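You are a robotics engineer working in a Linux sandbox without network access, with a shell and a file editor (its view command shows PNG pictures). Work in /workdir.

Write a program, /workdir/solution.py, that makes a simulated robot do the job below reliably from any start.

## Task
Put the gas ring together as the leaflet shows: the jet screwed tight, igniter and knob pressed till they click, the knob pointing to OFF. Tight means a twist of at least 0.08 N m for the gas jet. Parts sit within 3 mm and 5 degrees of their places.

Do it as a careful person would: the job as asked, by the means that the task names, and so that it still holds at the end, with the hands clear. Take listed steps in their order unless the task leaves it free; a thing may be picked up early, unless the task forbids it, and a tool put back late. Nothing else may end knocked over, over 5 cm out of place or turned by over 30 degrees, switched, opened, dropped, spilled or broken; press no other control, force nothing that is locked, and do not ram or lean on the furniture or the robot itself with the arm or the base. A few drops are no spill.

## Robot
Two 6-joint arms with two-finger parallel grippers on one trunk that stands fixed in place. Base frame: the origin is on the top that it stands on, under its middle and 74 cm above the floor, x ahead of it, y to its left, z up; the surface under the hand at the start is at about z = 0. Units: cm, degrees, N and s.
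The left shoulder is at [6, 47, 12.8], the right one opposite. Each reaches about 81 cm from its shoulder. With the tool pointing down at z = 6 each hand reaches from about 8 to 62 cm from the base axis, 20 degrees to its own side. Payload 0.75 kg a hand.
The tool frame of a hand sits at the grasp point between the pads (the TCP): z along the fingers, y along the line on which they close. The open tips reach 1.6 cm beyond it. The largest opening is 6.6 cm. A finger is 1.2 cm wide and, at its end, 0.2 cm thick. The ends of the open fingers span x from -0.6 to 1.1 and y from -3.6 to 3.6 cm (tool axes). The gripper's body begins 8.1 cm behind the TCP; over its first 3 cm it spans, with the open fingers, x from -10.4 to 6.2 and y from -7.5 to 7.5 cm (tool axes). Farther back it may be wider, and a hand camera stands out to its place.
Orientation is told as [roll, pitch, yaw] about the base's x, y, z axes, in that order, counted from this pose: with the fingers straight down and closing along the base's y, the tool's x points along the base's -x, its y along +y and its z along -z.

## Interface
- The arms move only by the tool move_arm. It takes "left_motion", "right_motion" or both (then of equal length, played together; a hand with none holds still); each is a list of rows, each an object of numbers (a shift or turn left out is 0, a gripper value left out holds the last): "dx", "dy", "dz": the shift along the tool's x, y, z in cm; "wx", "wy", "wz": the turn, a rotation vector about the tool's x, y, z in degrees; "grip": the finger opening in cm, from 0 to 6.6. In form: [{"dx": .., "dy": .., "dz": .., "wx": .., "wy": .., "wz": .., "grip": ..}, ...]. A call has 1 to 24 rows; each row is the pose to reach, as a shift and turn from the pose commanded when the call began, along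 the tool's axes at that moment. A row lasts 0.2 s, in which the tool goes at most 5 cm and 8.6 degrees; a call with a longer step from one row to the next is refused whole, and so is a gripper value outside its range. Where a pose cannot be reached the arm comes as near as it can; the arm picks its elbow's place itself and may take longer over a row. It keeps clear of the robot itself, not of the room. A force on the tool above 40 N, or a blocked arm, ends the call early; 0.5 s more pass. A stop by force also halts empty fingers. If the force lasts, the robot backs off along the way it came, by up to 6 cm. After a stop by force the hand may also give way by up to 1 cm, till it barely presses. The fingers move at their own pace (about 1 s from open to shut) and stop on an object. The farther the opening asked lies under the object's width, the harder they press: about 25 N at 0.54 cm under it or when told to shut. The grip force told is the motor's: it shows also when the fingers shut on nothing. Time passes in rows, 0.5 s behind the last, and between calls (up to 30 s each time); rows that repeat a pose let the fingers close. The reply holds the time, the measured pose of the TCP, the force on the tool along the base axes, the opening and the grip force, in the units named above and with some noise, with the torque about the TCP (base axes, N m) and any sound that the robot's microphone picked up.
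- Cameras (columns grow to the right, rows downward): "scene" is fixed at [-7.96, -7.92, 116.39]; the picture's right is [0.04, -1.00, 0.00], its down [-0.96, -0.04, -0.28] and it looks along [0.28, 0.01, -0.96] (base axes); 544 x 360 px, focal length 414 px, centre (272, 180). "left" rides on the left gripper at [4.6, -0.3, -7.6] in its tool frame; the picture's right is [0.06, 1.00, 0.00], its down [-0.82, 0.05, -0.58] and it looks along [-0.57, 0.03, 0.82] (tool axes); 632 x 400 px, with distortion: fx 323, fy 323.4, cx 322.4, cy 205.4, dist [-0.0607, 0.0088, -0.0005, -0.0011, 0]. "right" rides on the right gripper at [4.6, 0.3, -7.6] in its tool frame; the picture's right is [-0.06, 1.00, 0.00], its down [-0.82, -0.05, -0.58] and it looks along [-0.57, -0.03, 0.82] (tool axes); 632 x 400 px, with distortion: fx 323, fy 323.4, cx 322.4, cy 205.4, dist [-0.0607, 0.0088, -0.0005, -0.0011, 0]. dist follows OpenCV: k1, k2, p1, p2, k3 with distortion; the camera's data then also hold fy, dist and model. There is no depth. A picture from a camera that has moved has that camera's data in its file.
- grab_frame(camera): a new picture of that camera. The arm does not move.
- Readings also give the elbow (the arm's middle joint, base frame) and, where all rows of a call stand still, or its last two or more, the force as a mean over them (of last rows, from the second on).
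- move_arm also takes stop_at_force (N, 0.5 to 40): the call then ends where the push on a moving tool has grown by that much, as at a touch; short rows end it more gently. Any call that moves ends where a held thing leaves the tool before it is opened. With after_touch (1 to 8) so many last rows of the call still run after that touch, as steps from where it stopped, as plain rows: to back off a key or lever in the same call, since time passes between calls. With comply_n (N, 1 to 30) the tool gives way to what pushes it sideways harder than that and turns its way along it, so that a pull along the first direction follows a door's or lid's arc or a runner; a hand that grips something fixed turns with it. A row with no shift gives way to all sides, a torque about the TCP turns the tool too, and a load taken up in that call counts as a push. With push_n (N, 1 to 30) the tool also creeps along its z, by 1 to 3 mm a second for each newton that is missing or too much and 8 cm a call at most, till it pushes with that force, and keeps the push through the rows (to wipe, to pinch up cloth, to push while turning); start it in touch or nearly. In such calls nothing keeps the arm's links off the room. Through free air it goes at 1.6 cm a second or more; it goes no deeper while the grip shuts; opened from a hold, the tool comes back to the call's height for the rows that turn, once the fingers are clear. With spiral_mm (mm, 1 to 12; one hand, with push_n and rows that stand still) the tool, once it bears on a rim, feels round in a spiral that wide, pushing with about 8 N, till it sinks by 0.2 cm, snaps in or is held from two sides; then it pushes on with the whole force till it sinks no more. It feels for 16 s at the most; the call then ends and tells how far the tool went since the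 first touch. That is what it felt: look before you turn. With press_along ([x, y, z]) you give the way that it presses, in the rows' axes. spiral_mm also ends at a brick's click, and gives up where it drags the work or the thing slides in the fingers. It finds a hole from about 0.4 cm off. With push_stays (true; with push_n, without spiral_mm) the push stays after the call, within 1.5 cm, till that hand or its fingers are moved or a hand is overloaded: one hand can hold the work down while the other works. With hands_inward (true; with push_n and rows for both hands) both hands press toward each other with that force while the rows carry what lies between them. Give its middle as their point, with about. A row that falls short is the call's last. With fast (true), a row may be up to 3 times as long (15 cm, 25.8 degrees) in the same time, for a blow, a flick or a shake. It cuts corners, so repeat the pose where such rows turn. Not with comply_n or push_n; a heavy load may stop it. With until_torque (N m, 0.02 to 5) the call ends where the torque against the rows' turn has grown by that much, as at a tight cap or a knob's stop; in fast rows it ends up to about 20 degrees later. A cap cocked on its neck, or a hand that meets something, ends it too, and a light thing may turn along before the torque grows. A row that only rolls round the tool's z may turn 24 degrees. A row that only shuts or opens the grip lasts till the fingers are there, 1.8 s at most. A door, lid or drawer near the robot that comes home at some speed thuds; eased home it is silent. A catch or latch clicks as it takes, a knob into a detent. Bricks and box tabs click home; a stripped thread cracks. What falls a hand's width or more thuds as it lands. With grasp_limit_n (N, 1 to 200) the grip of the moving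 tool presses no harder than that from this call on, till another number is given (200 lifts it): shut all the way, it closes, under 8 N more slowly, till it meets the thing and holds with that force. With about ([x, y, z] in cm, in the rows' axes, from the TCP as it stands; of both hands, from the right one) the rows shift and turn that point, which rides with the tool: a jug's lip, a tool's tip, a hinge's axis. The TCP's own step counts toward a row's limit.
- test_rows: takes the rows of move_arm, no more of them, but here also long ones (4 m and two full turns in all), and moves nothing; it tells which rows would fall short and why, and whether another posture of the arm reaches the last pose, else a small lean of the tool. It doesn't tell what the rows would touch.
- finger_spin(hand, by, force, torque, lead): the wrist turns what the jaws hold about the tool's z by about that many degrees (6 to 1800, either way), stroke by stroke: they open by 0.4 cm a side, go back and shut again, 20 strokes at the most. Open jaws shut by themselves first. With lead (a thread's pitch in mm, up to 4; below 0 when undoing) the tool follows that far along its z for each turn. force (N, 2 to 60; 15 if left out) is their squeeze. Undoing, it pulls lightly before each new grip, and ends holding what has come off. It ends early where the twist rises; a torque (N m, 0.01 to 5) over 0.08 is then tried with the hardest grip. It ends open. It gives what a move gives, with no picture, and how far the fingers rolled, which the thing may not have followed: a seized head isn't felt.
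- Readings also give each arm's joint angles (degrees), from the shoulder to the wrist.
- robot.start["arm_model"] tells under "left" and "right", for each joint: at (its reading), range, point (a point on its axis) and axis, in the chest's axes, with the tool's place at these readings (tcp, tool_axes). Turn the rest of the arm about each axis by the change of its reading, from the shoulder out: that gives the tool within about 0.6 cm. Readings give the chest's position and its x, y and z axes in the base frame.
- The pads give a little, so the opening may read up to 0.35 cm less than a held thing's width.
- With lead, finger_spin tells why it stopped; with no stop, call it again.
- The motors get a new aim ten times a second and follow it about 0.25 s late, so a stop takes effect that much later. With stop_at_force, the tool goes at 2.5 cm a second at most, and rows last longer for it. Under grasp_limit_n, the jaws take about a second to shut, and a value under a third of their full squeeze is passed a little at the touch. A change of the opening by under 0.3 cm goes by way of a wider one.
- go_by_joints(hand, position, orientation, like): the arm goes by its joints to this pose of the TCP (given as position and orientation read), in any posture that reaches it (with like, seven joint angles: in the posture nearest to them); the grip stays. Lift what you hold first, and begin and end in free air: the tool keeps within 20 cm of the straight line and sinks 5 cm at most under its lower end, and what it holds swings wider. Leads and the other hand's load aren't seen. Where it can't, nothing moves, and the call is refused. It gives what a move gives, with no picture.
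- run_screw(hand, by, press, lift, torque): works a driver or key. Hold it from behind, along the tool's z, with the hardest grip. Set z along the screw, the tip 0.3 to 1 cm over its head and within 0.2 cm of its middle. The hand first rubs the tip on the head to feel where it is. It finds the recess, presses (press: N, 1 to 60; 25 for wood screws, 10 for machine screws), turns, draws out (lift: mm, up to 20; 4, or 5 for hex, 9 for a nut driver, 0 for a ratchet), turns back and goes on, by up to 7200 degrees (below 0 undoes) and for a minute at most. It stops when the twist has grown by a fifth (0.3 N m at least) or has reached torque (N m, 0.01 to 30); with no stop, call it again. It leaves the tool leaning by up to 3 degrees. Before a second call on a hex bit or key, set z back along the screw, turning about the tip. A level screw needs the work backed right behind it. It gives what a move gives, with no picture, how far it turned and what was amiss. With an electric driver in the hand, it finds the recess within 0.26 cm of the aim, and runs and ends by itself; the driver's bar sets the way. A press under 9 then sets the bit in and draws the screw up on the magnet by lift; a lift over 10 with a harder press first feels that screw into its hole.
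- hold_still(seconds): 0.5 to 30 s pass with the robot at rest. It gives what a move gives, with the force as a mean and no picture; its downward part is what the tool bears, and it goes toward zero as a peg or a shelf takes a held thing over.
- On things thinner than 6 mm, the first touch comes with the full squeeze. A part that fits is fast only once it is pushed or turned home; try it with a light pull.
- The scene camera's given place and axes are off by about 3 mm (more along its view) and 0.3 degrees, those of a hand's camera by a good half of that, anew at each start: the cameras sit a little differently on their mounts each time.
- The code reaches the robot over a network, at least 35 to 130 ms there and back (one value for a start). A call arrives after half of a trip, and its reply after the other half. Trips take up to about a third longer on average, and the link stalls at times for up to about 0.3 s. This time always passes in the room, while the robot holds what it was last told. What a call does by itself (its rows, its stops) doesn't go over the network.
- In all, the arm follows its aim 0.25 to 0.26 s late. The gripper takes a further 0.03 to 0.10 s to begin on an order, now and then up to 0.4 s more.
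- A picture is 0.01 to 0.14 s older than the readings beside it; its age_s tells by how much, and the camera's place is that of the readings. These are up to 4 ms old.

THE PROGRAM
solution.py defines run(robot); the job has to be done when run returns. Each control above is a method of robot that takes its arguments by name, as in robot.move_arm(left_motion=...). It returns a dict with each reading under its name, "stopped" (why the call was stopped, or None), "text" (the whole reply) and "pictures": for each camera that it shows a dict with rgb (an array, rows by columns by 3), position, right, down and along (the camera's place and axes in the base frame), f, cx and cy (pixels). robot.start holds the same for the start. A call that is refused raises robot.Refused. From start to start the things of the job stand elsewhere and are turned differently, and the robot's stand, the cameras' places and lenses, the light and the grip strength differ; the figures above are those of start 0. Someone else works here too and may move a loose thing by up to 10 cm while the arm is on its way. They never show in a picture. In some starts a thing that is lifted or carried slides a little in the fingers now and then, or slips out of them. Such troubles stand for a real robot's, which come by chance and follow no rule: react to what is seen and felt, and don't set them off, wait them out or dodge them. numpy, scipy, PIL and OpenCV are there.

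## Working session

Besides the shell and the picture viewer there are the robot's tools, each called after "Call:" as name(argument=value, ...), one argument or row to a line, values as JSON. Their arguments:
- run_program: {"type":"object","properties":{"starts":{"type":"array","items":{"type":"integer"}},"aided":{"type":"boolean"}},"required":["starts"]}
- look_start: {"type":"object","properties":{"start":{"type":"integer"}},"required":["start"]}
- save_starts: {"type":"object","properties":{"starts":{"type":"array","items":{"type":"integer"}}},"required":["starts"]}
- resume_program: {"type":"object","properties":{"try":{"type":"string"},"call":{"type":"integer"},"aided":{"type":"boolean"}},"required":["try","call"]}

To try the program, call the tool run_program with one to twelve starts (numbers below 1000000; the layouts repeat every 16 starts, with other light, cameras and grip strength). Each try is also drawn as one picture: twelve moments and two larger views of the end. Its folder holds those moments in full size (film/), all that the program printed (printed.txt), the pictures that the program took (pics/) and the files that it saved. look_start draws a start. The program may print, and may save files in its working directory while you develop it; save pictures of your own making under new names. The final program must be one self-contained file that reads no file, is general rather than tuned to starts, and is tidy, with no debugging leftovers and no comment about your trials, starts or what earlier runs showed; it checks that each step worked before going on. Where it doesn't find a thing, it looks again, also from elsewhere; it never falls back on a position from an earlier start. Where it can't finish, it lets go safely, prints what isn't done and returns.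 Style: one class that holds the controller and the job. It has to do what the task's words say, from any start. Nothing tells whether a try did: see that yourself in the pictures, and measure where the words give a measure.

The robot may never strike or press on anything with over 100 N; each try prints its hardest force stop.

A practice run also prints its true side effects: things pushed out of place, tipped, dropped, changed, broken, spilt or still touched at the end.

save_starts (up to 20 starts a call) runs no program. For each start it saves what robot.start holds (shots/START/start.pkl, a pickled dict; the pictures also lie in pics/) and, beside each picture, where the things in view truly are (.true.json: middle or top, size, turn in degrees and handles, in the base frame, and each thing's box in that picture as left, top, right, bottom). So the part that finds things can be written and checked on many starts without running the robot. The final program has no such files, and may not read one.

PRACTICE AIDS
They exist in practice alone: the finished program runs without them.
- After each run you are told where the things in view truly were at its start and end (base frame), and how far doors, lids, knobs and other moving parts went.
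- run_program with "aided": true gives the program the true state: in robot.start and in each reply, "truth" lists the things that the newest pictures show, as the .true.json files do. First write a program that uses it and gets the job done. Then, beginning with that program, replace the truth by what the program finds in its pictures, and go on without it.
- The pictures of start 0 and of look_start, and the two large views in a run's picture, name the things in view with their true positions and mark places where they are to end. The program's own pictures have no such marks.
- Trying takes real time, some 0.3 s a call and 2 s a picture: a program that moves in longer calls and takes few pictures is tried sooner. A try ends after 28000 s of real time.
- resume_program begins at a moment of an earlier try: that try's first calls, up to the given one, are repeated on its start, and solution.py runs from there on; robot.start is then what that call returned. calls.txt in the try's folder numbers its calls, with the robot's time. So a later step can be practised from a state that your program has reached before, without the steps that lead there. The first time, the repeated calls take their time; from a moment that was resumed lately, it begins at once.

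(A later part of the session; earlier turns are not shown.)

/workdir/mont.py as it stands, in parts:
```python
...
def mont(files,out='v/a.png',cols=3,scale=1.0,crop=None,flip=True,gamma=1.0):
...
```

View /workdir/runs/056_start1017/film.png

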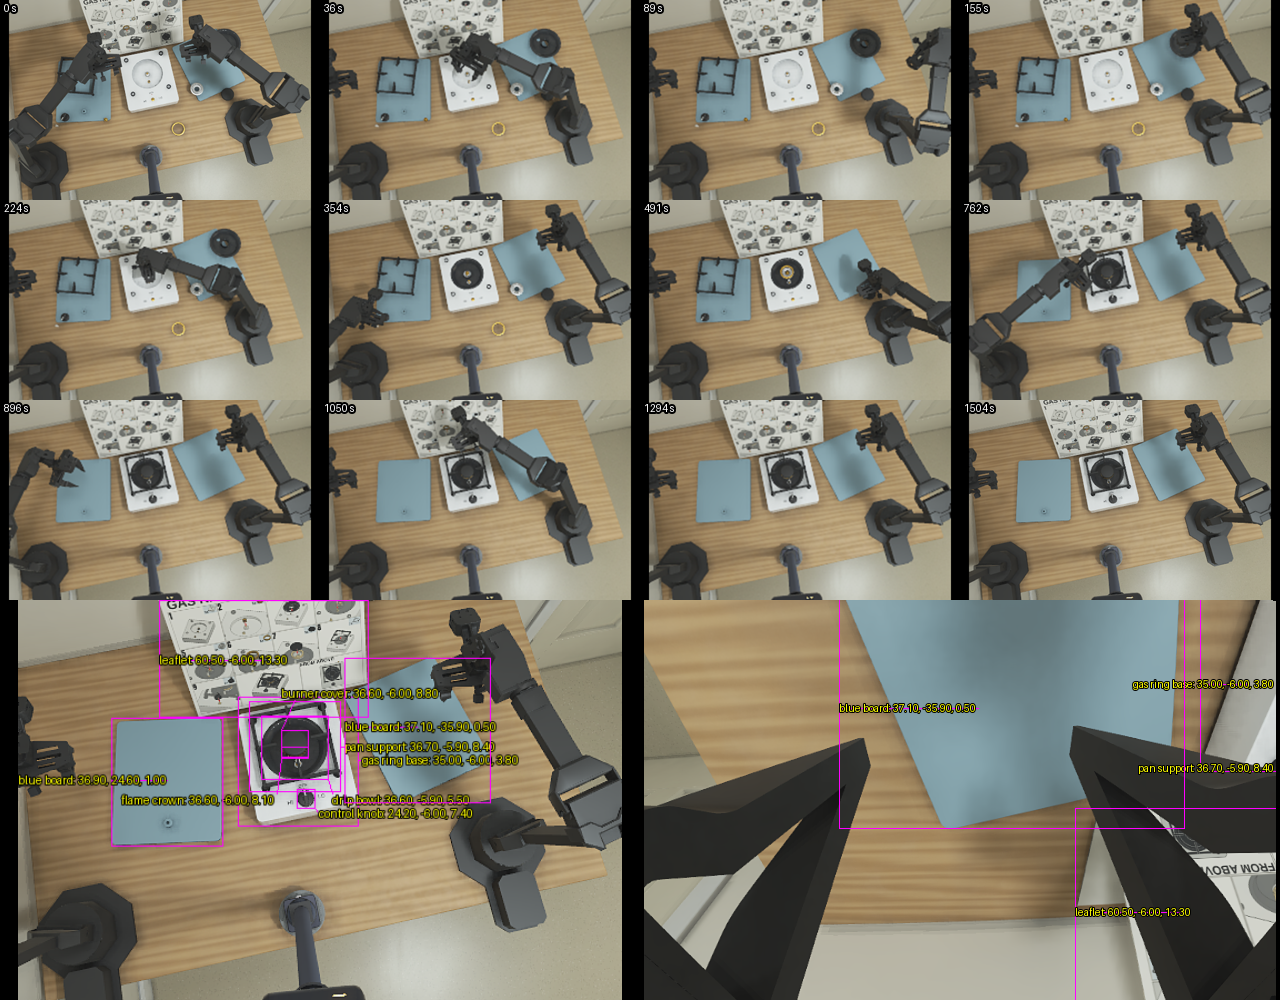

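```bash
cd /workdir && awk '{print $1,$2,$4}' runs/056_start1017/calls.txt | awk 'NR>440' | awk '{printf "%s:%s:%s ", $1,$2,substr($3,1,2); if (NR%12==0) print ""}' | head -60; ls runs/056_start1017/pics | sed -n '1,6p;560,570p'; cat src/g_survey.py | sed -n 150,308p
```

```text
441:647.1:mo 442:649.6:mo 443:649.7:gr 444:652.4:mo 445:652.5:gr 446:656.8:mo 447:658.9:mo 448:659.0:gr 449:661.5:mo 450:663.4:mo 451:663.5:gr 452:667.1:mo 
453:667.3:gr 454:671.6:mo 455:671.7:gr 456:676.6:mo 457:679.8:mo 458:679.9:gr 459:684.0:mo 460:684.2:gr 461:688.5:mo 462:688.6:gr 463:694.6:mo 464:700.0:mo 
465:702.1:mo 466:702.2:gr 467:704.6:mo 468:706.6:mo 469:706.8:gr 470:709.2:mo 471:711.9:mo 472:712.0:gr 473:717.9:mo 474:722.1:mo 475:722.3:gr 476:728.1:mo 
477:732.3:mo 478:734.8:mo 479:734.9:gr 480:737.0:mo 481:737.1:gr 482:740.5:mo 483:744.6:mo 484:744.7:gr 485:750.9:mo 486:754.4:mo 487:754.5:gr 488:758.9:mo 
489:759.0:gr 490:761.7:mo 491:761.8:gr 492:765.0:mo 493:765.2:gr 494:767.1:mo 495:767.3:gr 496:771.3:mo 497:774.0:mo 498:774.1:gr 499:777.5:mo 500:779.4:mo 
501:779.5:gr 502:781.8:mo 503:783.2:mo 504:783.4:gr 505:785.9:mo 506:786.0:gr 507:789.6:mo 508:789.8:gr 509:792.3:mo 510:792.4:gr 511:795.5:mo 512:799.2:mo 
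513:799.4:gr 514:802.3:mo 515:802.4:gr 516:804.8:mo 517:805.0:gr 518:806.8:mo 519:808.9:mo 520:809.0:gr 521:811.3:mo 522:813.9:mo 523:814.1:gr 524:818.0:mo 
525:818.1:gr 526:822.3:mo 527:827.2:mo 528:827.3:gr 529:832.6:mo 530:835.1:mo 531:835.2:gr 532:838.0:mo 533:840.1:mo 534:840.2:gr 535:844.3:mo 536:844.4:gr 
537:849.9:mo 538:851.5:mo 539:851.6:gr 540:853.7:mo 541:857.6:mo 542:857.7:gr 543:861.3:mo 544:861.5:gr 545:865.0:mo 546:867.2:mo 547:867.4:gr 548:870.0:mo 
549:875.5:mo 550:875.6:gr 551:881.5:mo 552:882.7:mo 553:882.8:gr 554:885.5:mo 555:885.6:gr 556:887.8:mo 557:892.9:mo 558:893.0:gr 559:895.7:mo 560:895.9:gr 
561:900.6:mo 562:905.6:mo 563:905.8:gr 564:910.6:mo 565:910.7:gr 566:913.2:mo 567:913.3:gr 568:917.1:mo 569:917.3:gr 570:919.8:mo 571:919.9:gr 572:922.0:mo 
573:922.1:gr 574:925.3:mo 575:925.4:gr 576:928.9:mo 577:930.3:mo 578:930.4:gr 579:933.9:mo 580:934.1:gr 581:938.2:mo 582:939.6:mo 583:939.8:gr 584:941.4:mo 
585:942.9:mo 586:943.0:gr 587:944.9:mo 588:947.0:mo 589:947.1:gr 590:949.7:mo 591:954.2:mo 592:954.3:gr 593:957.1:mo 594:957.2:gr 595:961.9:mo 596:963.8:mo 
597:963.9:gr 598:967.0:mo 599:967.1:gr 600:970.7:mo 601:970.8:gr 602:974.0:mo 603:974.1:gr 604:977.6:mo 605:977.8:gr 606:982.4:mo 607:983.9:mo 608:984.0:gr 
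609:986.1:mo 610:986.3:gr 611:989.0:mo 612:989.1:gr 613:992.4:mo 614:992.5:gr 615:997.1:mo 616:998.7:mo 617:998.9:gr 618:1004.2:mo 619:1004.3:gr 620:1009.2:mo 
621:1014.3:mo 622:1014.5:gr 623:1019.9:mo 624:1021.9:mo 625:1022.1:gr 626:1025.5:mo 627:1025.6:gr 628:1028.1:mo 629:1032.2:mo 630:1032.3:gr 631:1036.8:mo 632:1038.2:mo 
633:1038.4:gr 634:1041.0:mo 635:1041.2:gr 636:1043.3:mo 637:1043.5:gr 638:1045.8:mo 639:1046.0:gr 640:1047.9:mo 641:1048.1:gr 642:1050.1:mo 643:1050.3:gr 644:1052.7:mo 
645:1052.8:gr 646:1055.8:mo 647:1055.9:gr 648:1057.9:mo 649:1060.4:mo 650:1060.7:gr 651:1063.9:mo 652:1064.0:gr 653:1068.7:mo 654:1071.3:mo 655:1071.5:gr 656:1074.3:mo 
657:1076.6:mo 658:1076.7:gr 659:1079.4:mo 660:1079.5:gr 661:1082.4:mo 662:1084.1:mo 663:1084.2:gr 664:1087.7:mo 665:1087.8:gr 666:1090.1:mo 667:1090.2:gr 668:1096.1:mo 
669:1100.7:mo 670:1100.9:gr 671:1106.8:mo 672:1111.4:mo 673:1113.1:mo 674:1113.2:gr 675:1116.9:mo 676:1117.0:gr 677:1119.5:mo 678:1119.7:gr 679:1122.7:mo 680:1125.8:mo 
681:1125.9:gr 682:1130.0:mo 683:1130.1:gr 684:1134.1:mo 685:1134.3:gr 686:1137.3:mo 687:1137.5:gr 688:1140.6:mo 689:1146.1:mo 690:1146.2:gr 691:1150.2:mo 692:1150.4:gr 
693:1153.9:mo 694:1156.2:mo 695:1156.3:gr 696:1160.6:mo 697:1160.8:gr 698:1164.0:mo 699:1165.9:mo 700:1166.0:gr 701:1171.1:mo 702:1171.2:gr 703:1176.9:mo 704:1182.2:mo 
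705:1182.3:gr 706:1188.2:mo 707:1193.6:mo 708:1195.1:mo 709:1195.2:gr 710:1198.4:mo 711:1198.5:gr 712:1201.2:mo 713:1201.4:gr 714:1204.5:mo 715:1204.6:gr 716:1206.4:mo 
717:1206.5:gr 718:1209.8:mo 719:1209.9:gr 720:1213.0:mo 721:1214.1:mo 722:1214.2:gr 723:1215.7:mo 724:1216.7:mo 725:1216.8:gr 726:1219.1:mo 727:1219.2:gr 728:1221.7:mo 
729:1221.8:gr 730:1225.3:mo 731:1227.1:mo 732:1227.2:gr 733:1229.5:mo 734:1229.6:gr 735:1232.4:mo 736:1237.3:mo 737:1237.4:gr 738:1239.7:mo 739:1239.8:gr 740:1246.0:mo 
741:1247.8:mo 742:1250.9:mo 743:1251.0:gr 744:1254.5:mo 745:1256.5:mo 746:1256.6:gr 747:1259.1:mo 748:1259.2:gr 749:1261.7:mo 750:1266.1:mo 751:1266.3:gr 752:1269.1:mo 
753:1269.3:gr 754:1274.2:mo 755:1276.6:mo 756:1276.7:gr 757:1279.8:mo 758:1281.2:mo 759:1281.4:gr 760:1283.2:mo 761:1288.3:mo 762:1288.5:gr 763:1294.1:mo 764:1298.0:mo 
765:1298.1:gr 766:1302.2:mo 767:1304.4:mo 768:1304.5:gr 769:1307.0:mo 770:1310.1:mo 771:1310.2:gr 772:1314.0:mo 773:1318.1:mo 774:1318.3:gr 775:1322.8:mo 776:1328.1:mo 
777:1328.2:gr 778:1331.1:mo 779:1331.3:gr 780:1333.8:mo 781:1333.9:gr 782:1337.6:mo 783:1337.8:gr 784:1339.5:mo 785:1339.8:gr 786:1342.7:mo 787:1342.9:gr 788:1346.5:mo 
789:1348.0:mo 790:1348.1:gr 791:1350.5:mo 792:1350.7:gr 793:1354.2:mo 794:1355.7:mo 795:1355.8:gr 796:1358.5:mo 797:1358.6:gr 798:1362.2:mo 799:1362.4:gr 800:1366.9:mo 
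801:1368.5:mo 802:1368.7:gr 803:1370.7:mo 804:1371.8:mo 805:1371.9:gr 806:1374.5:mo 807:1374.7:gr 808:1377.2:mo 809:1379.2:mo 810:1379.4:gr 811:1381.8:mo 812:1384.9:mo 
813:1385.0:gr 814:1387.7:mo 815:1387.8:gr 816:1393.7:mo 817:1398.3:mo 818:1398.4:gr 819:1403.5:mo 820:1404.5:mo 821:1404.7:gr 822:1409.6:mo 823:1409.7:gr 824:1412.8:mo 
825:1412.9:gr 826:1418.8:mo 827:1424.3:mo 828:1425.8:mo 829:1426.0:gr 830:1431.9:mo 831:1433.0:mo 832:1438.5:mo 833:1443.1:mo 834:1443.2:gr 835:1449.1:mo 836:1453.8:mo 
837:1456.4:mo 838:1456.6:gr 839:1461.5:mo 840:1461.6:gr 841:1467.5:mo 842:1468.9:mo 843:1469.0:gr 844:1471.0:mo 845:1472.6:mo 846:1472.7:gr 847:1474.8:mo 848:1476.8:mo 
849:1477.0:gr 850:1480.6:mo 851:1480.8:gr 852:1483.3:mo 853:1483.5:gr 854:1486.2:mo 855:1486.3:gr 856:1490.5:mo 857:1490.7:gr 858:1493.6:mo 859:1493.7:gr 860:1495.7:mo 
861:1495.8:gr 862:1498.3:mo 863:1498.4:gr 864:1503.7:mo 000_left.json
000_left.png
000_right.json
000_right.png
000_scene.json
000_scene.png
914_right.png
916_right.json
916_right.png
918_right.json
918_right.png
920_right.json
920_right.png
922_right.json
922_right.png
        return 2 < point[0] < 62 and self.base[1, 3] - 62 < point[1] < self.wall and nearest < 62

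    def table_cells(self):
        """Points all over the free table that the arms can reach."""
        cells = np.array([(x, y, 0.8) for x in np.arange(4, 62, 2.5) for y in np.arange(-65, 66, 2.5)])
        keep = np.array([self.in_reach(cell) for cell in cells])
        for solids, T in self.furniture():
            keep &= np.min([distance_to(solid, apply(inverse(T), cells)) for solid in solids], 0) > 0.5
        return cells[keep]

    def recognise(self, name, views, point, turn, distance=2.0):
        """Tries the ways in which the part can rest near point. Returns the fit that the pictures bear out best."""
        view, fits, ground = views[-1], [], self.ground(name, point)
        for tilt in RESTS[name]:
            turns = range(0, 360, 20) if tilt % 180 or name == KNOB else turn + np.arange(0, 90, 10 if name == SUPPORT else 90)
            found = [self.slid_to_fit(name, T, view, distance) for each in turns
                     for T in rests_about(name, rotation(each * EZ) @ rotation(tilt * EY), point, ground)]
            found = sorted(found, key=lambda guess: -guess[0])[:7 if name == BODY else 4]
            spread = (0.5, 0.5, 0.25, *[8 if tilt % 180 else 4] * 2, 12)
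            found = [self.refine(name, T, [view], spread, (7, 5, 3, 2)) for score, T in found if score > 0.15]
            for fit in sorted(found, key=lambda fit: -fit.quality)[:2]:
                for each in (0, *(marked_turns(name, fit.T, view) if name in MARKS else ())):
                    fits.append(self.refine(name, fit.T @ turned(EZ, each), views, spread, (5, 4, 3, 2, 2)))
                    fits[-1].quality *= 0.9 if tilt else 1.0
                    if name == JET:
                        fits[-1].quality *= 1.1 + 0.2 * min(bore_agreement(view, fits[-1].T, self.hiders(view, JET)), 0)
        return max(fits, key=lambda fit: fit.quality, default=Record(quality=0.0))

    def pick_out(self, name, views, refuted=()):
        """The part's likeliest pose in these pictures, apart from the things already known and from refuted points.
        A part that has been carried is looked for on the base as well."""
        spots = [spot for view in views for spot in spot_part(name, view, self.table_mask(view, self.furniture() + self.parts(name)))]
        if name in self.handled:
            things = self.furniture()[:2] + [thing for thing in self.parts(name) if thing[0] is not PARTS[BOWL].solids]
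            spots += [spot for view in views for spot in spot_part(name, view, self.table_mask(view, things), DECK - 0.6)
                      if self.over_base(pose(spot.point))]
        spots = [spot for spot in spots
                 if self.in_reach(spot.point) and all(np.linalg.norm((spot.point - point)[:2]) > 1.5 for point in refuted)]
        best = Record(T=None, belief=0.0)
        for spot in sorted(spots, key=lambda spot: -spot.score)[:6]:
            if spot.score > max(best.belief, 0.4):
                fit = self.recognise(name, [spot.view], spot.point, spot.turn)
                if fit.quality * spot.score > best.belief:
                    best = Record(T=fit.T, belief=fit.quality * spot.score)
        return best

    def survey(self):
        """Looks over the whole table for the boards, the wall and the parts, the most striking ones first."""
        cells = self.table_cells()
        views = list(self.sweep(cells, np.ones(len(cells))))
        for view in views:
            view.table = self.table_mask(view, self.furniture())
        self.boards = spot_boards(blueness(views, BOARD_TOP))
        self.wall = wood_ends(blueness(views, 0))
        for name in (SUPPORT, BOWL, CROWN, COVER, BODY, KNOB, JET, IGNITER):
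            found = self.pick_out(name, views)
            if found.belief > 0.25:
                self.places[name] = found.T

    def close_views(self, name, point, axis=None):
        """Two pictures of what lies at point, from near by and from different sides; or one, as far along axis as can be."""
        obstacles, things, options = self.obstacles(), self.furniture() + self.parts(name), []
        things += [] if axis is None else [(BOARD, T) for T in self.boards]
        for hand, yaw, tilt, farther in itertools.product(HANDS, range(-180, 180, 30), range(-45, 31, 15), (0, 4, 9)):
            T = self.viewpoint(hand, point, 13 + 1.2 * PARTS[name].radius + farther, yaw, tilt)
            q, eye = joints_for(hand, T), apply(T, self.mount[hand][:3, 3])
            way = unit(eye - point)
            if joint_strain(q) < 2.5 and way[2] > 0.55:
                askew = 6 * (way[2] - 0.85) ** 2 if axis is None else 12 * ramp(abs(way @ axis), 0.75, 0)
                cost = joint_strain(q) + 0.25 * farther + askew + self.chance.uniform(0, 0.3) * min(self.goes, 5)
                options.append(Record(hand=hand, T=T, q=q, eye=eye, way=way, cost=cost))
        around = point + np.array([(0, 0, 0), *(0.9 * PARTS[name].radius * rotation(a * EZ)[0] for a in range(0, 360, 60))])
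        views, taken = [], []
        for _ in range(2 if axis is None else 1):
            def effort(option):
                swap = (0.4 + 2 * len(taken)) * (option.hand != self.busy)
                return option.cost + np.abs(option.q - self.joints(option.hand)).max() / 120 + swap

            def suits(option):
                hidden = first_hit(things, option.eye, unit(around - option.eye)) < np.linalg.norm(around - option.eye, axis=1) - 1.0
                return hidden.sum() < 2 and self.easy(option.hand, option.T, obstacles, 2.5)

            fresh = [option for option in options if all(angle_between(option.way, other.way) > 30 for other in taken)]
            best = next((option for option in sorted(fresh, key=effort) if suits(option)), None)
            if best:
                self.travel(best.hand, best.T, WIDE)
                views.append(self.look(best.hand))
                taken.append(best)
        return views

    def search(self, name, around, refuted):
        """Looks over the table for the part, beginning around that point. Returns its likeliest pose, or None."""
        cells, best = self.table_cells(), Record(T=None, belief=0.12)
        if name in self.handled:
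            cells = np.vstack([cells, apply(self.base, [(x, y, DECK + 0.8) for x in range(-14, 10, 3) for y in range(-10, 11, 3)])])
        near = np.zeros(len(cells)) if around is None else np.linalg.norm((cells - around)[:, :2], axis=1) < 13
        for wanted in (near, np.ones(len(cells))):
            for view in self.sweep(cells, wanted, 34 if wanted is near else 38) if wanted.any() else ():
                best = max(best, self.pick_out(name, [view], refuted), key=lambda found: found.belief)
                if best.belief > 0.36:
                    break
            if best.belief > 0.25:
                break
        return best.T

    def examine(self, name, guess, views):
        """The part's pose near guess, as close pictures show it, or None."""
        part = PARTS[name]
        self.measure_boards(views[-1], guess[:3, 3])
        fit = self.fit_near(name, guess, views, 1.2, (0.5, 0.5, 0.3, 5, 5, 10))
        if not self.over_base(guess) or fit.quality < 0.6:
            fresh = self.recognise(name, views, apply(guess, part.middle), heading(guess[:2, 0]))
            fit = max(fit, fresh, key=lambda fit: fit.quality)
        if fit.quality < 0.45:
            return None
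        return self.tell_ends(fit.T) if name == JET and 60 < tilt_of(fit.T) < 120 else fit.T

    def tell_ends(self, T):
        """The pose of a lying jet, T or its reverse, as a look at one of its ends shows it."""
        self.places[JET] = T
        for view in self.close_views(JET, apply(T, PARTS[JET].middle), T[:3, 2]):
            self.measure_boards(view, T[:3, 3])
            middle = T @ pose(JET_BARREL / 2 * EZ)
            level = pose(middle[:3, 3], rotation(heading(T[:2, 2]) * EZ) @ rotation(90 * EY))
            ways = [way @ turned(EY, turn) @ pose(-JET_BARREL / 2 * EZ) for way in (middle, level) for turn in (0, 180)]
            fits = [self.refine(JET, self.slid_to_fit(JET, way, view, 0.5)[1], [view], (0.3, 0.3, 0.1, 3, 3, 5)) for way in ways]
            T = max(fits, key=lambda fit: fit.quality + 0.4 * bore_agreement(view, fit.T, self.hiders(view, JET))).T
        return T

    def locate(self, name):
        """Finds the part and measures its pose from near by."""
        guess = last_known = self.places.get(name)
        refuted = []
        around = None if guess is None else apply(guess, PARTS[name].middle)
        for _ in range(7):
            if guess is None and self.searches < 6:
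                self.searches += 1
                guess = self.search(name, around, refuted)
            if guess is None:
                refuted = []
                continue
            point = apply(guess, PARTS[name].middle)
            self.places[name] = guess
            views = self.close_views(name, point)
            off = self.offset(name)
            if views and max(off.aside, off.above) < 1 and self.attempt(self.inspect, name, views) and self.in_place(name):
                return
            T = self.examine(name, guess, views) if views else None
            if T is not None:
                self.places[name] = T
                if self.over_base(T):
                    self.inspect(name, views)
                return
            refuted.append(point)
            found = self.pick_out(name, views, refuted)
            guess = found.T if found.belief > 0.25 else None
        if last_known is not None:
            self.places[name] = last_known
        raise Trouble("the %s was not found" % name)
```

```bash
cd /workdir && cat src/g_see.py
```

```text
    # ------------------------------------------------------------ measuring

    def hiders(self, view, without=None):
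        """What may stand between this camera and the thing named without."""
        back = inverse(view.T)
        things = [(PARTS[name].solids, back @ T) for name, T in self.places.items() if name != without]
        things += [] if without is None else [(BASE, back @ self.base)]
        things = [(solids, T) for solids, T in things if T[2, 3] > 0 and np.hypot(*T[:2, 3]) < 1.5 * T[2, 3] + 15]
        things += [(BOARD, back @ T) for T in self.boards if without in (JET, IGNITER, KNOB)]
        load = self.load.get(view.hand)
        if load and load.name != without:
            things.append((PARTS[load.name].solids, inverse(self.mount[view.hand]) @ load.in_tool))
        return things

    def refine(self, name, T, views, spread, reaches=(8, 5, 3, 2, 2), axes=np.eye(3), pivot=None):
        """Fits a part's pose to pictures. spread: how far it may be off along and about axes.
        The pose holds for the last picture; the others may be out by the calibration's error."""
        part = PARTS[name]
        middle = pose(part.middle if pivot is None else pivot)
        start, back = T @ middle, inverse(middle)
        showing = np.eye(3) - part.round * np.outer(T[:3, 2], T[:3, 2])

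        def place(x):
            return nudged(start, np.r_[axes @ x[:3], showing @ axes @ x[3:6]]) @ back

        def in_view(number):
            camera, slack = inverse(views[number].T), slice(6 + 3 * number, 9 + 3 * number)
            return lambda x: camera @ shifted(place(x), x[slack] if number < len(views) - 1 else 0)

        spread = np.r_[spread, np.full(3 * len(views) - 3, 0.15)]
        guess = np.concatenate([np.zeros(6), *(difference(self.slid_to_fit(name, T, view, 0.45)[1], T)[:3] for view in views[:-1])])
        sights = [(view, part.solids, in_view(n), self.hiders(view, name)) for n, view in enumerate(views)]
        x, covariance, matches = fit_edges(sights, guess, lambda x: x / spread, reaches, 4.0 if part.radius > 5 else 2.5)
        return Record(T=place(x), step=x[:6], error=np.sqrt(np.diag(covariance))[:6], matches=matches, share=matches[-1].share,
                      quality=float(np.mean([match.quality for match in matches])))

    def slid_to_fit(self, name, T, view, distance):
        """The pose, up to that far from T at the same height, where the part's outline fits the picture best."""
        part, seen = PARTS[name], inverse(view.T) @ T
        radius = distance * view.lens[0, 0] / np.linalg.norm(seen[:3, 3])
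        score, found = search_shift(view, part.solids, seen, radius, max(2, round(radius / 20)),
                                    self.hiders(view, name), 4.0 + part.radius / 2)
        middle = apply(T, part.middle)
        pixel = to_pixels(view, apply(found, [part.middle]))
        return score, shifted(T, on_level(view, pixel, middle[2])[0] - middle)

    def fit_near(self, name, T, views, distance, spread):
        """The better of two fits: from T, and from where the outline has slid to, which may be the part's shadow."""
        starts = (T, self.slid_to_fit(name, T, views[-1], distance)[1])
        return max((self.refine(name, start, views, spread) for start in starts), key=lambda fit: fit.quality)

    def measure_load(self, hand, view):
        """Where the held part sits between the fingers. It can slide in them, and pitch about the line between their tips."""
        load, best = self.load[hand], Record(merit=0.0)
        tips, down = np.array([load.hold.pad[0], 0, 1.3]), unit(-view.tool[2, :3] * (1, 0, 1))
        axis, middle = load.in_tool[:3, 2], PARTS[load.name].middle
        level = wrap(heading(-down[[2, 0]]) - heading(axis[[2, 0]]))
        changes = [(0, 0, 0), *[(level, 0, 0)] * (3 < abs(level) < 25), (0, 0.35, 0), (0, 0.7, 0), (-8, 0, 0), (8, 0, 0),
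                   *((0, drop, aside) for drop in (0, 0.5) for aside in (-0.45, 0.45)), (-16, 0, 0), (16, 0, 0), (0, -0.4, 0)]
        for number, (pitch, drop, aside) in enumerate(changes):
            start = pose(tips + drop * down + aside * np.cross(EY, down)) @ turned(EY, pitch) @ pose(-tips) @ load.in_tool
            fit = self.refine(load.name, view.tool @ start, [view], (0.2, 0.08, 0.15, 1.2, 2.5, 2), (10, 7, 5, 3, 2, 2),
                              view.tool[:3, :3], apply(inverse(start), tips))
            slide = np.linalg.norm(apply(inverse(view.tool) @ fit.T, middle) - apply(load.in_tool, middle))
            doubt = 0.1 if abs(pitch) > 3 and pitch != level else 0.03 if number else 0
            fit.merit = fit.quality - 0.15 * slide - doubt - (0.08 if number and load.name == COVER else 0)
            best = max(best, fit, key=lambda fit: fit.merit)
            if best.merit > 0.75:
                break
        if best.merit < 0.2:
            raise Trouble("the %s does not show between the fingers" % load.name)
        load.in_tool = inverse(view.tool) @ best.T
        return best

    def measure_base(self, view):
        """The base's pose as this picture shows it, or None. The base's known place follows, with the parts on it."""
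        camera, hiders, best = inverse(view.T), self.hiders(view), Record(T=None, merit=0.5)
        for radius, wider in ((0, ()), (0, (20, 14)), (30, ()), (70, (14,))):
            start = self.base
            if radius:
                found = search_shift(view, BASE, camera @ start, radius, radius / 15, hiders, 10)[1]
                middle = on_level(view, view.lens[None, :2, 2], DECK)
                start = shifted(start, (on_level(view, to_pixels(view, apply(found @ inverse(start), middle)), DECK) - middle)[0])
            x, _, (match,) = fit_edges([(view, BASE, lambda x: camera @ nudged(start, x), hiders)], np.zeros(6),
                                       lambda x: x / (0.3, 0.3, 0.15, 0.3, 0.3, 0.6 + radius / 20), (*wider, 10, 6, 4, 2, 2))
            doubt = 0.05 if radius or wider else 0
            if match.count > (30 if doubt else 12) and match.share - doubt > best.merit:
                best = Record(T=nudged(start, x), merit=match.share - doubt)
            if best.merit > 0.75:
                break
        self.base_lost = best.T is None
        if not self.base_lost:
            self.move_base(on_table((*apply(best.T, (0, 0, DECK))[:2], heading(best.T[:2, 0]))))
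        return best.T

    def measure_boards(self, view, point):
        """Fits the edges of the boards that lie near point."""
        camera = inverse(view.T)
        for number, T in enumerate(self.boards):
            if np.all(np.abs(apply(inverse(T), point)[:2]) < BOARD_HALF + 6):
                x, _, (match,) = fit_edges([(view, BOARD, lambda x: camera @ T @ on_table(x), ())], np.zeros(3),
                                           lambda x: x / (0.3, 0.3, 0.7), (20, 12, 6, 3), 8.0)
                if match.count > 8:
                    self.boards[number] = T @ on_table(x)

    def move_base(self, T):
        for name, place in self.places.items():
            if self.over_base(place):
                self.places[name] = T @ inverse(self.base) @ place
        self.base = T

    def over_base(self, T):
        x, y, z = apply(inverse(self.base), T[:3, 3])
        return z > 3.5 and cv2.pointPolygonTest(np.array(BASE_OUTLINE, np.float32), (float(x), float(y)), False) > 0

    def inspect(self, name, views):
        """Measures how a part lies on the base, against the base in the same picture."""
        on_base = inverse(self.base) @ self.places[name]
        seen = self.measure_base(views[-1])
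        if seen is None:
            raise Trouble("the base does not show")
        starts = [seen @ on_base, self.slid_to_fit(name, seen @ on_base, views[-1], 0.7)[1]]
        if name in MARKS:
            starts.append(starts[-1] @ turned(EZ, marked_turns(name, starts[-1], views[-1])[0]))
        fits = [self.refine(name, T, views, (0.25, 0.25, 0.25, 3, 3, 5)) for T in starts]
        fit = max(fits, key=lambda fit: fit.quality)
        if fit.quality < (0.33 if name == COVER else 0.4):
            raise Trouble("the %s does not show where it was put" % name)
        self.places[name] = self.base @ inverse(seen) @ fit.T
        return True
```

```bash
cd /workdir && awk '{print $1,$2,$4}' runs/056_start1017/calls.txt | awk 'NR>340 && NR<=442' | awk '{printf "%s:%s:%s ", $1,$2,substr($3,1,2); if (NR%12==0) print ""}'; echo; grep -c grab runs/056_start1017/calls.txt; ls runs/056_start1017/pics/*.png | wc -l;  ls runs/056_start1017/pics/*.png | xargs -n1 basename | tr '\n' ' ' | cut -c1-3000; cat runs/056_start1017/pics/922_right.json | head -c 600; cat mont.py
```

```text
341:519.3:mo 342:519.5:gr 343:520.7:mo 344:521.5:mo 345:522.4:mo 346:522.5:gr 347:524.1:mo 348:524.9:mo 349:525.7:mo 350:526.6:mo 351:528.4:mo 352:529.6:mo 
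353:529.8:gr 354:534.8:mo 355:534.9:gr 356:536.1:mo 357:537.1:mo 358:537.2:gr 359:538.2:mo 360:539.3:mo 361:540.1:mo 362:541.0:mo 363:541.8:mo 364:543.0:mo 
365:544.1:mo 366:544.2:gr 367:545.2:mo 368:546.2:mo 369:547.7:mo 370:547.8:gr 371:552.7:mo 372:552.9:gr 373:555.5:mo 374:555.6:gr 375:560.4:mo 376:560.5:gr 
377:562.0:mo 378:562.8:mo 379:563.6:mo 380:564.5:mo 381:564.6:gr 382:566.2:mo 383:567.0:mo 384:567.9:mo 385:568.7:mo 386:569.6:mo 387:570.4:mo 388:571.6:mo 
389:572.9:mo 390:573.0:gr 391:579.9:mo 392:580.7:mo 393:580.8:gr 394:582.0:mo 395:582.9:mo 396:583.0:gr 397:584.0:mo 398:584.8:mo 399:585.8:mo 400:586.7:mo 
401:587.5:mo 402:588.4:mo 403:589.2:mo 404:590.1:mo 405:591.3:mo 406:592.3:mo 407:593.4:mo 408:594.4:mo 409:595.2:mo 410:596.1:mo 411:597.1:mo 412:598.6:mo 
413:598.8:gr 414:604.6:mo 415:607.2:mo 416:607.4:gr 417:610.2:mo 418:610.3:gr 419:614.3:mo 420:614.5:gr 421:616.4:mo 422:616.5:gr 423:619.3:mo 424:619.4:gr 
425:623.1:mo 426:623.3:gr 427:625.5:mo 428:626.6:mo 429:626.7:gr 430:628.4:mo 431:628.5:gr 432:630.1:mo 433:631.5:mo 434:631.6:gr 435:634.6:mo 436:634.8:gr 
437:637.8:mo 438:637.9:gr 439:641.1:mo 440:641.3:gr 441:647.1:mo 442:649.6:mo 
281
284
000_left.png 000_right.png 000_scene.png 006_scene.png 008_left.png 011_left.png 013_left.png 016_left.png 020_right.png 022_right.png 024_right.png 027_right.png 031_right.png 034_left.png 037_left.png 039_left.png 043_right.png 045_right.png 048_right.png 052_left.png 054_left.png 057_left.png 061_right.png 064_right.png 066_right.png 071_left.png 075_right.png 078_left.png 081_left.png 085_right.png 089_left.png 091_left.png 094_left.png 099_left.png 107_left.png 109_left.png 112_left.png 122_left.png 127_left.png 130_right.png 134_right.png 191_right.png 193_right.png 196_right.png 198_right.png 203_right.png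 208_right.png 211_right.png 216_right.png 226_right.png 231_right.png 233_right.png 235_right.png 238_left.png 240_left.png 243_left.png 246_left.png 252_left.png 255_left.png 259_left.png 269_left.png 272_right.png 274_right.png 277_right.png 280_right.png 287_right.png 289_right.png 295_right.png 309_right.png 313_right.png 315_right.png 318_right.png 320_right.png 324_right.png 329_right.png 331_right.png 337_right.png 341_right.png 346_right.png 348_right.png 350_right.png 352_right.png 357_right.png 362_right.png 364_right.png 366_right.png 370_right.png 374_right.png 377_left.png 379_left.png 382_left.png 386_left.png 393_left.png 395_left.png 398_left.png 406_left.png 411_left.png 413_left.png 415_left.png 417_left.png 422_left.png 431_left.png 435_left.png 438_left.png 455_left.png 458_right.png 460_right.png 463_right.png 465_right.png 467_right.png 469_right.png 472_left.png 474_left.png 477_right.png 479_right.png 481_right.png 483_right.png 487_left.png 489_left.png 492_right.png 495_left.png 497_left.png 499_left.png 502_right.png 505_right.png 507_right.png 511_left.png 514_right.png 517_left.png 521_left.png 525_right.png 527_right.png 530_left.png 533_left.png 535_left.png 538_left.png 540_left.png 542_left.png 545_right.png 548_left.png 551_right.png 553_right.png 555_right.png 557_right.png 560_left.png 563_left.png 565_left.png 568_right.png 571_left.png 573_left.png 576_right.png 579_left.png 582_right.png 584_right.png 588_left.png 591_right.png 593_right.png 596_left.png 599_right.png 602_right.png 604_right.png 607_left.png 610_left.png 613_right.png 615_right.png 617_right.png 619_right.png 621_right.png 623_right.png 625_right.png 628_left.png 630_left.png 633_right.png 636_left.png 640_right.png 643_left.png 645_left.png 648_right.png 650_right.png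 652_right.png 654_right.png 656_right.png 659_left.png 661_left.png 663_left.png 665_left.png 669_right.png 671_right.png 674_left.png 677_right.png 679_right.png 682_left.png 685_right.png 687_right.png 689_right.png 691_right.png 693_right.png 696_right.png 698_right.png 700_right.png 703_left.png 705_left.png 708_right.png 711_left.png 713_left.png 716_right.png 718_right.png 720_right.png 723_right.png 728_left.png 730_left.png 732_left.png 735_right.png 737_right.png 739_right.png 741_right.png 744_left.png 746_left.png 749_right.png 751_right.png 755_left.png 75
{"position": [42.63, -10.16, 23.0], "right": [-0.5398, -0.8413, -0.0273], "down": [-0.674, 0.4126, 0.6128], "along": [-0.5042, 0.3493, -0.7898], "f": 323.0, "cx": 322.4, "cy": 205.4, "fy": 323.4, "dist": [-0.0607, 0.0088, -0.0005, -0.0011, 0], "model": "radial", "age_s": 0.051}import cv2,numpy as np,sys,glob
def mont(files,out='v/a.png',cols=3,scale=1.0,crop=None,flip=True,gamma=1.0):
    ims=[]
    for f in files:
        im=cv2.imread(f) if isinstance(f,str) else f
        if crop: im=im[crop[1]:crop[3],crop[0]:crop[2]]
        if flip and (not isinstance(f,str) or 'scene' not in f): im=im[::-1,::-1]
        im=cv2.resize(im,None,fx=scale,fy=scale,interpolation=cv2.INTER_CUBIC if scale>=1 else cv2.INTER_AREA)
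        if gamma!=1: im=(255*(im/255.)**gamma).astype(np.uint8)
        if isinstance(f,str): cv2.putText(im,f.split('/')[-1][:-4],(3,14),0,0.5,(0,0,255),1)
        ims.append(im)
    H=max(i.shape[0] for i in ims);W=max(i.shape[1] for i in ims)
    ims=[cv2.copyMakeBorder(i,0,H-i.shape[0],0,W-i.shape[1],0) for i in ims]
    while len(ims)%cols: ims.append(np.zeros_like(ims[0]))
    cv2.imwrite(out,np.vstack([np.hstack(ims[i:i+cols]) for i in range(0,len(ims),cols)]))
```

```bash
cd /workdir && python - <<'E'
from mont import mont
import glob
d='runs/056_start1017/pics/'
fs=[glob.glob(d+'%03d_*.png'%n)[0] for n in (370,374,406,411,438,455,458,460,463,918,920,922)]
mont(fs,'v/a.png',cols=3,scale=0.8,gamma=0.8)
E
```

```text
(no output)
```

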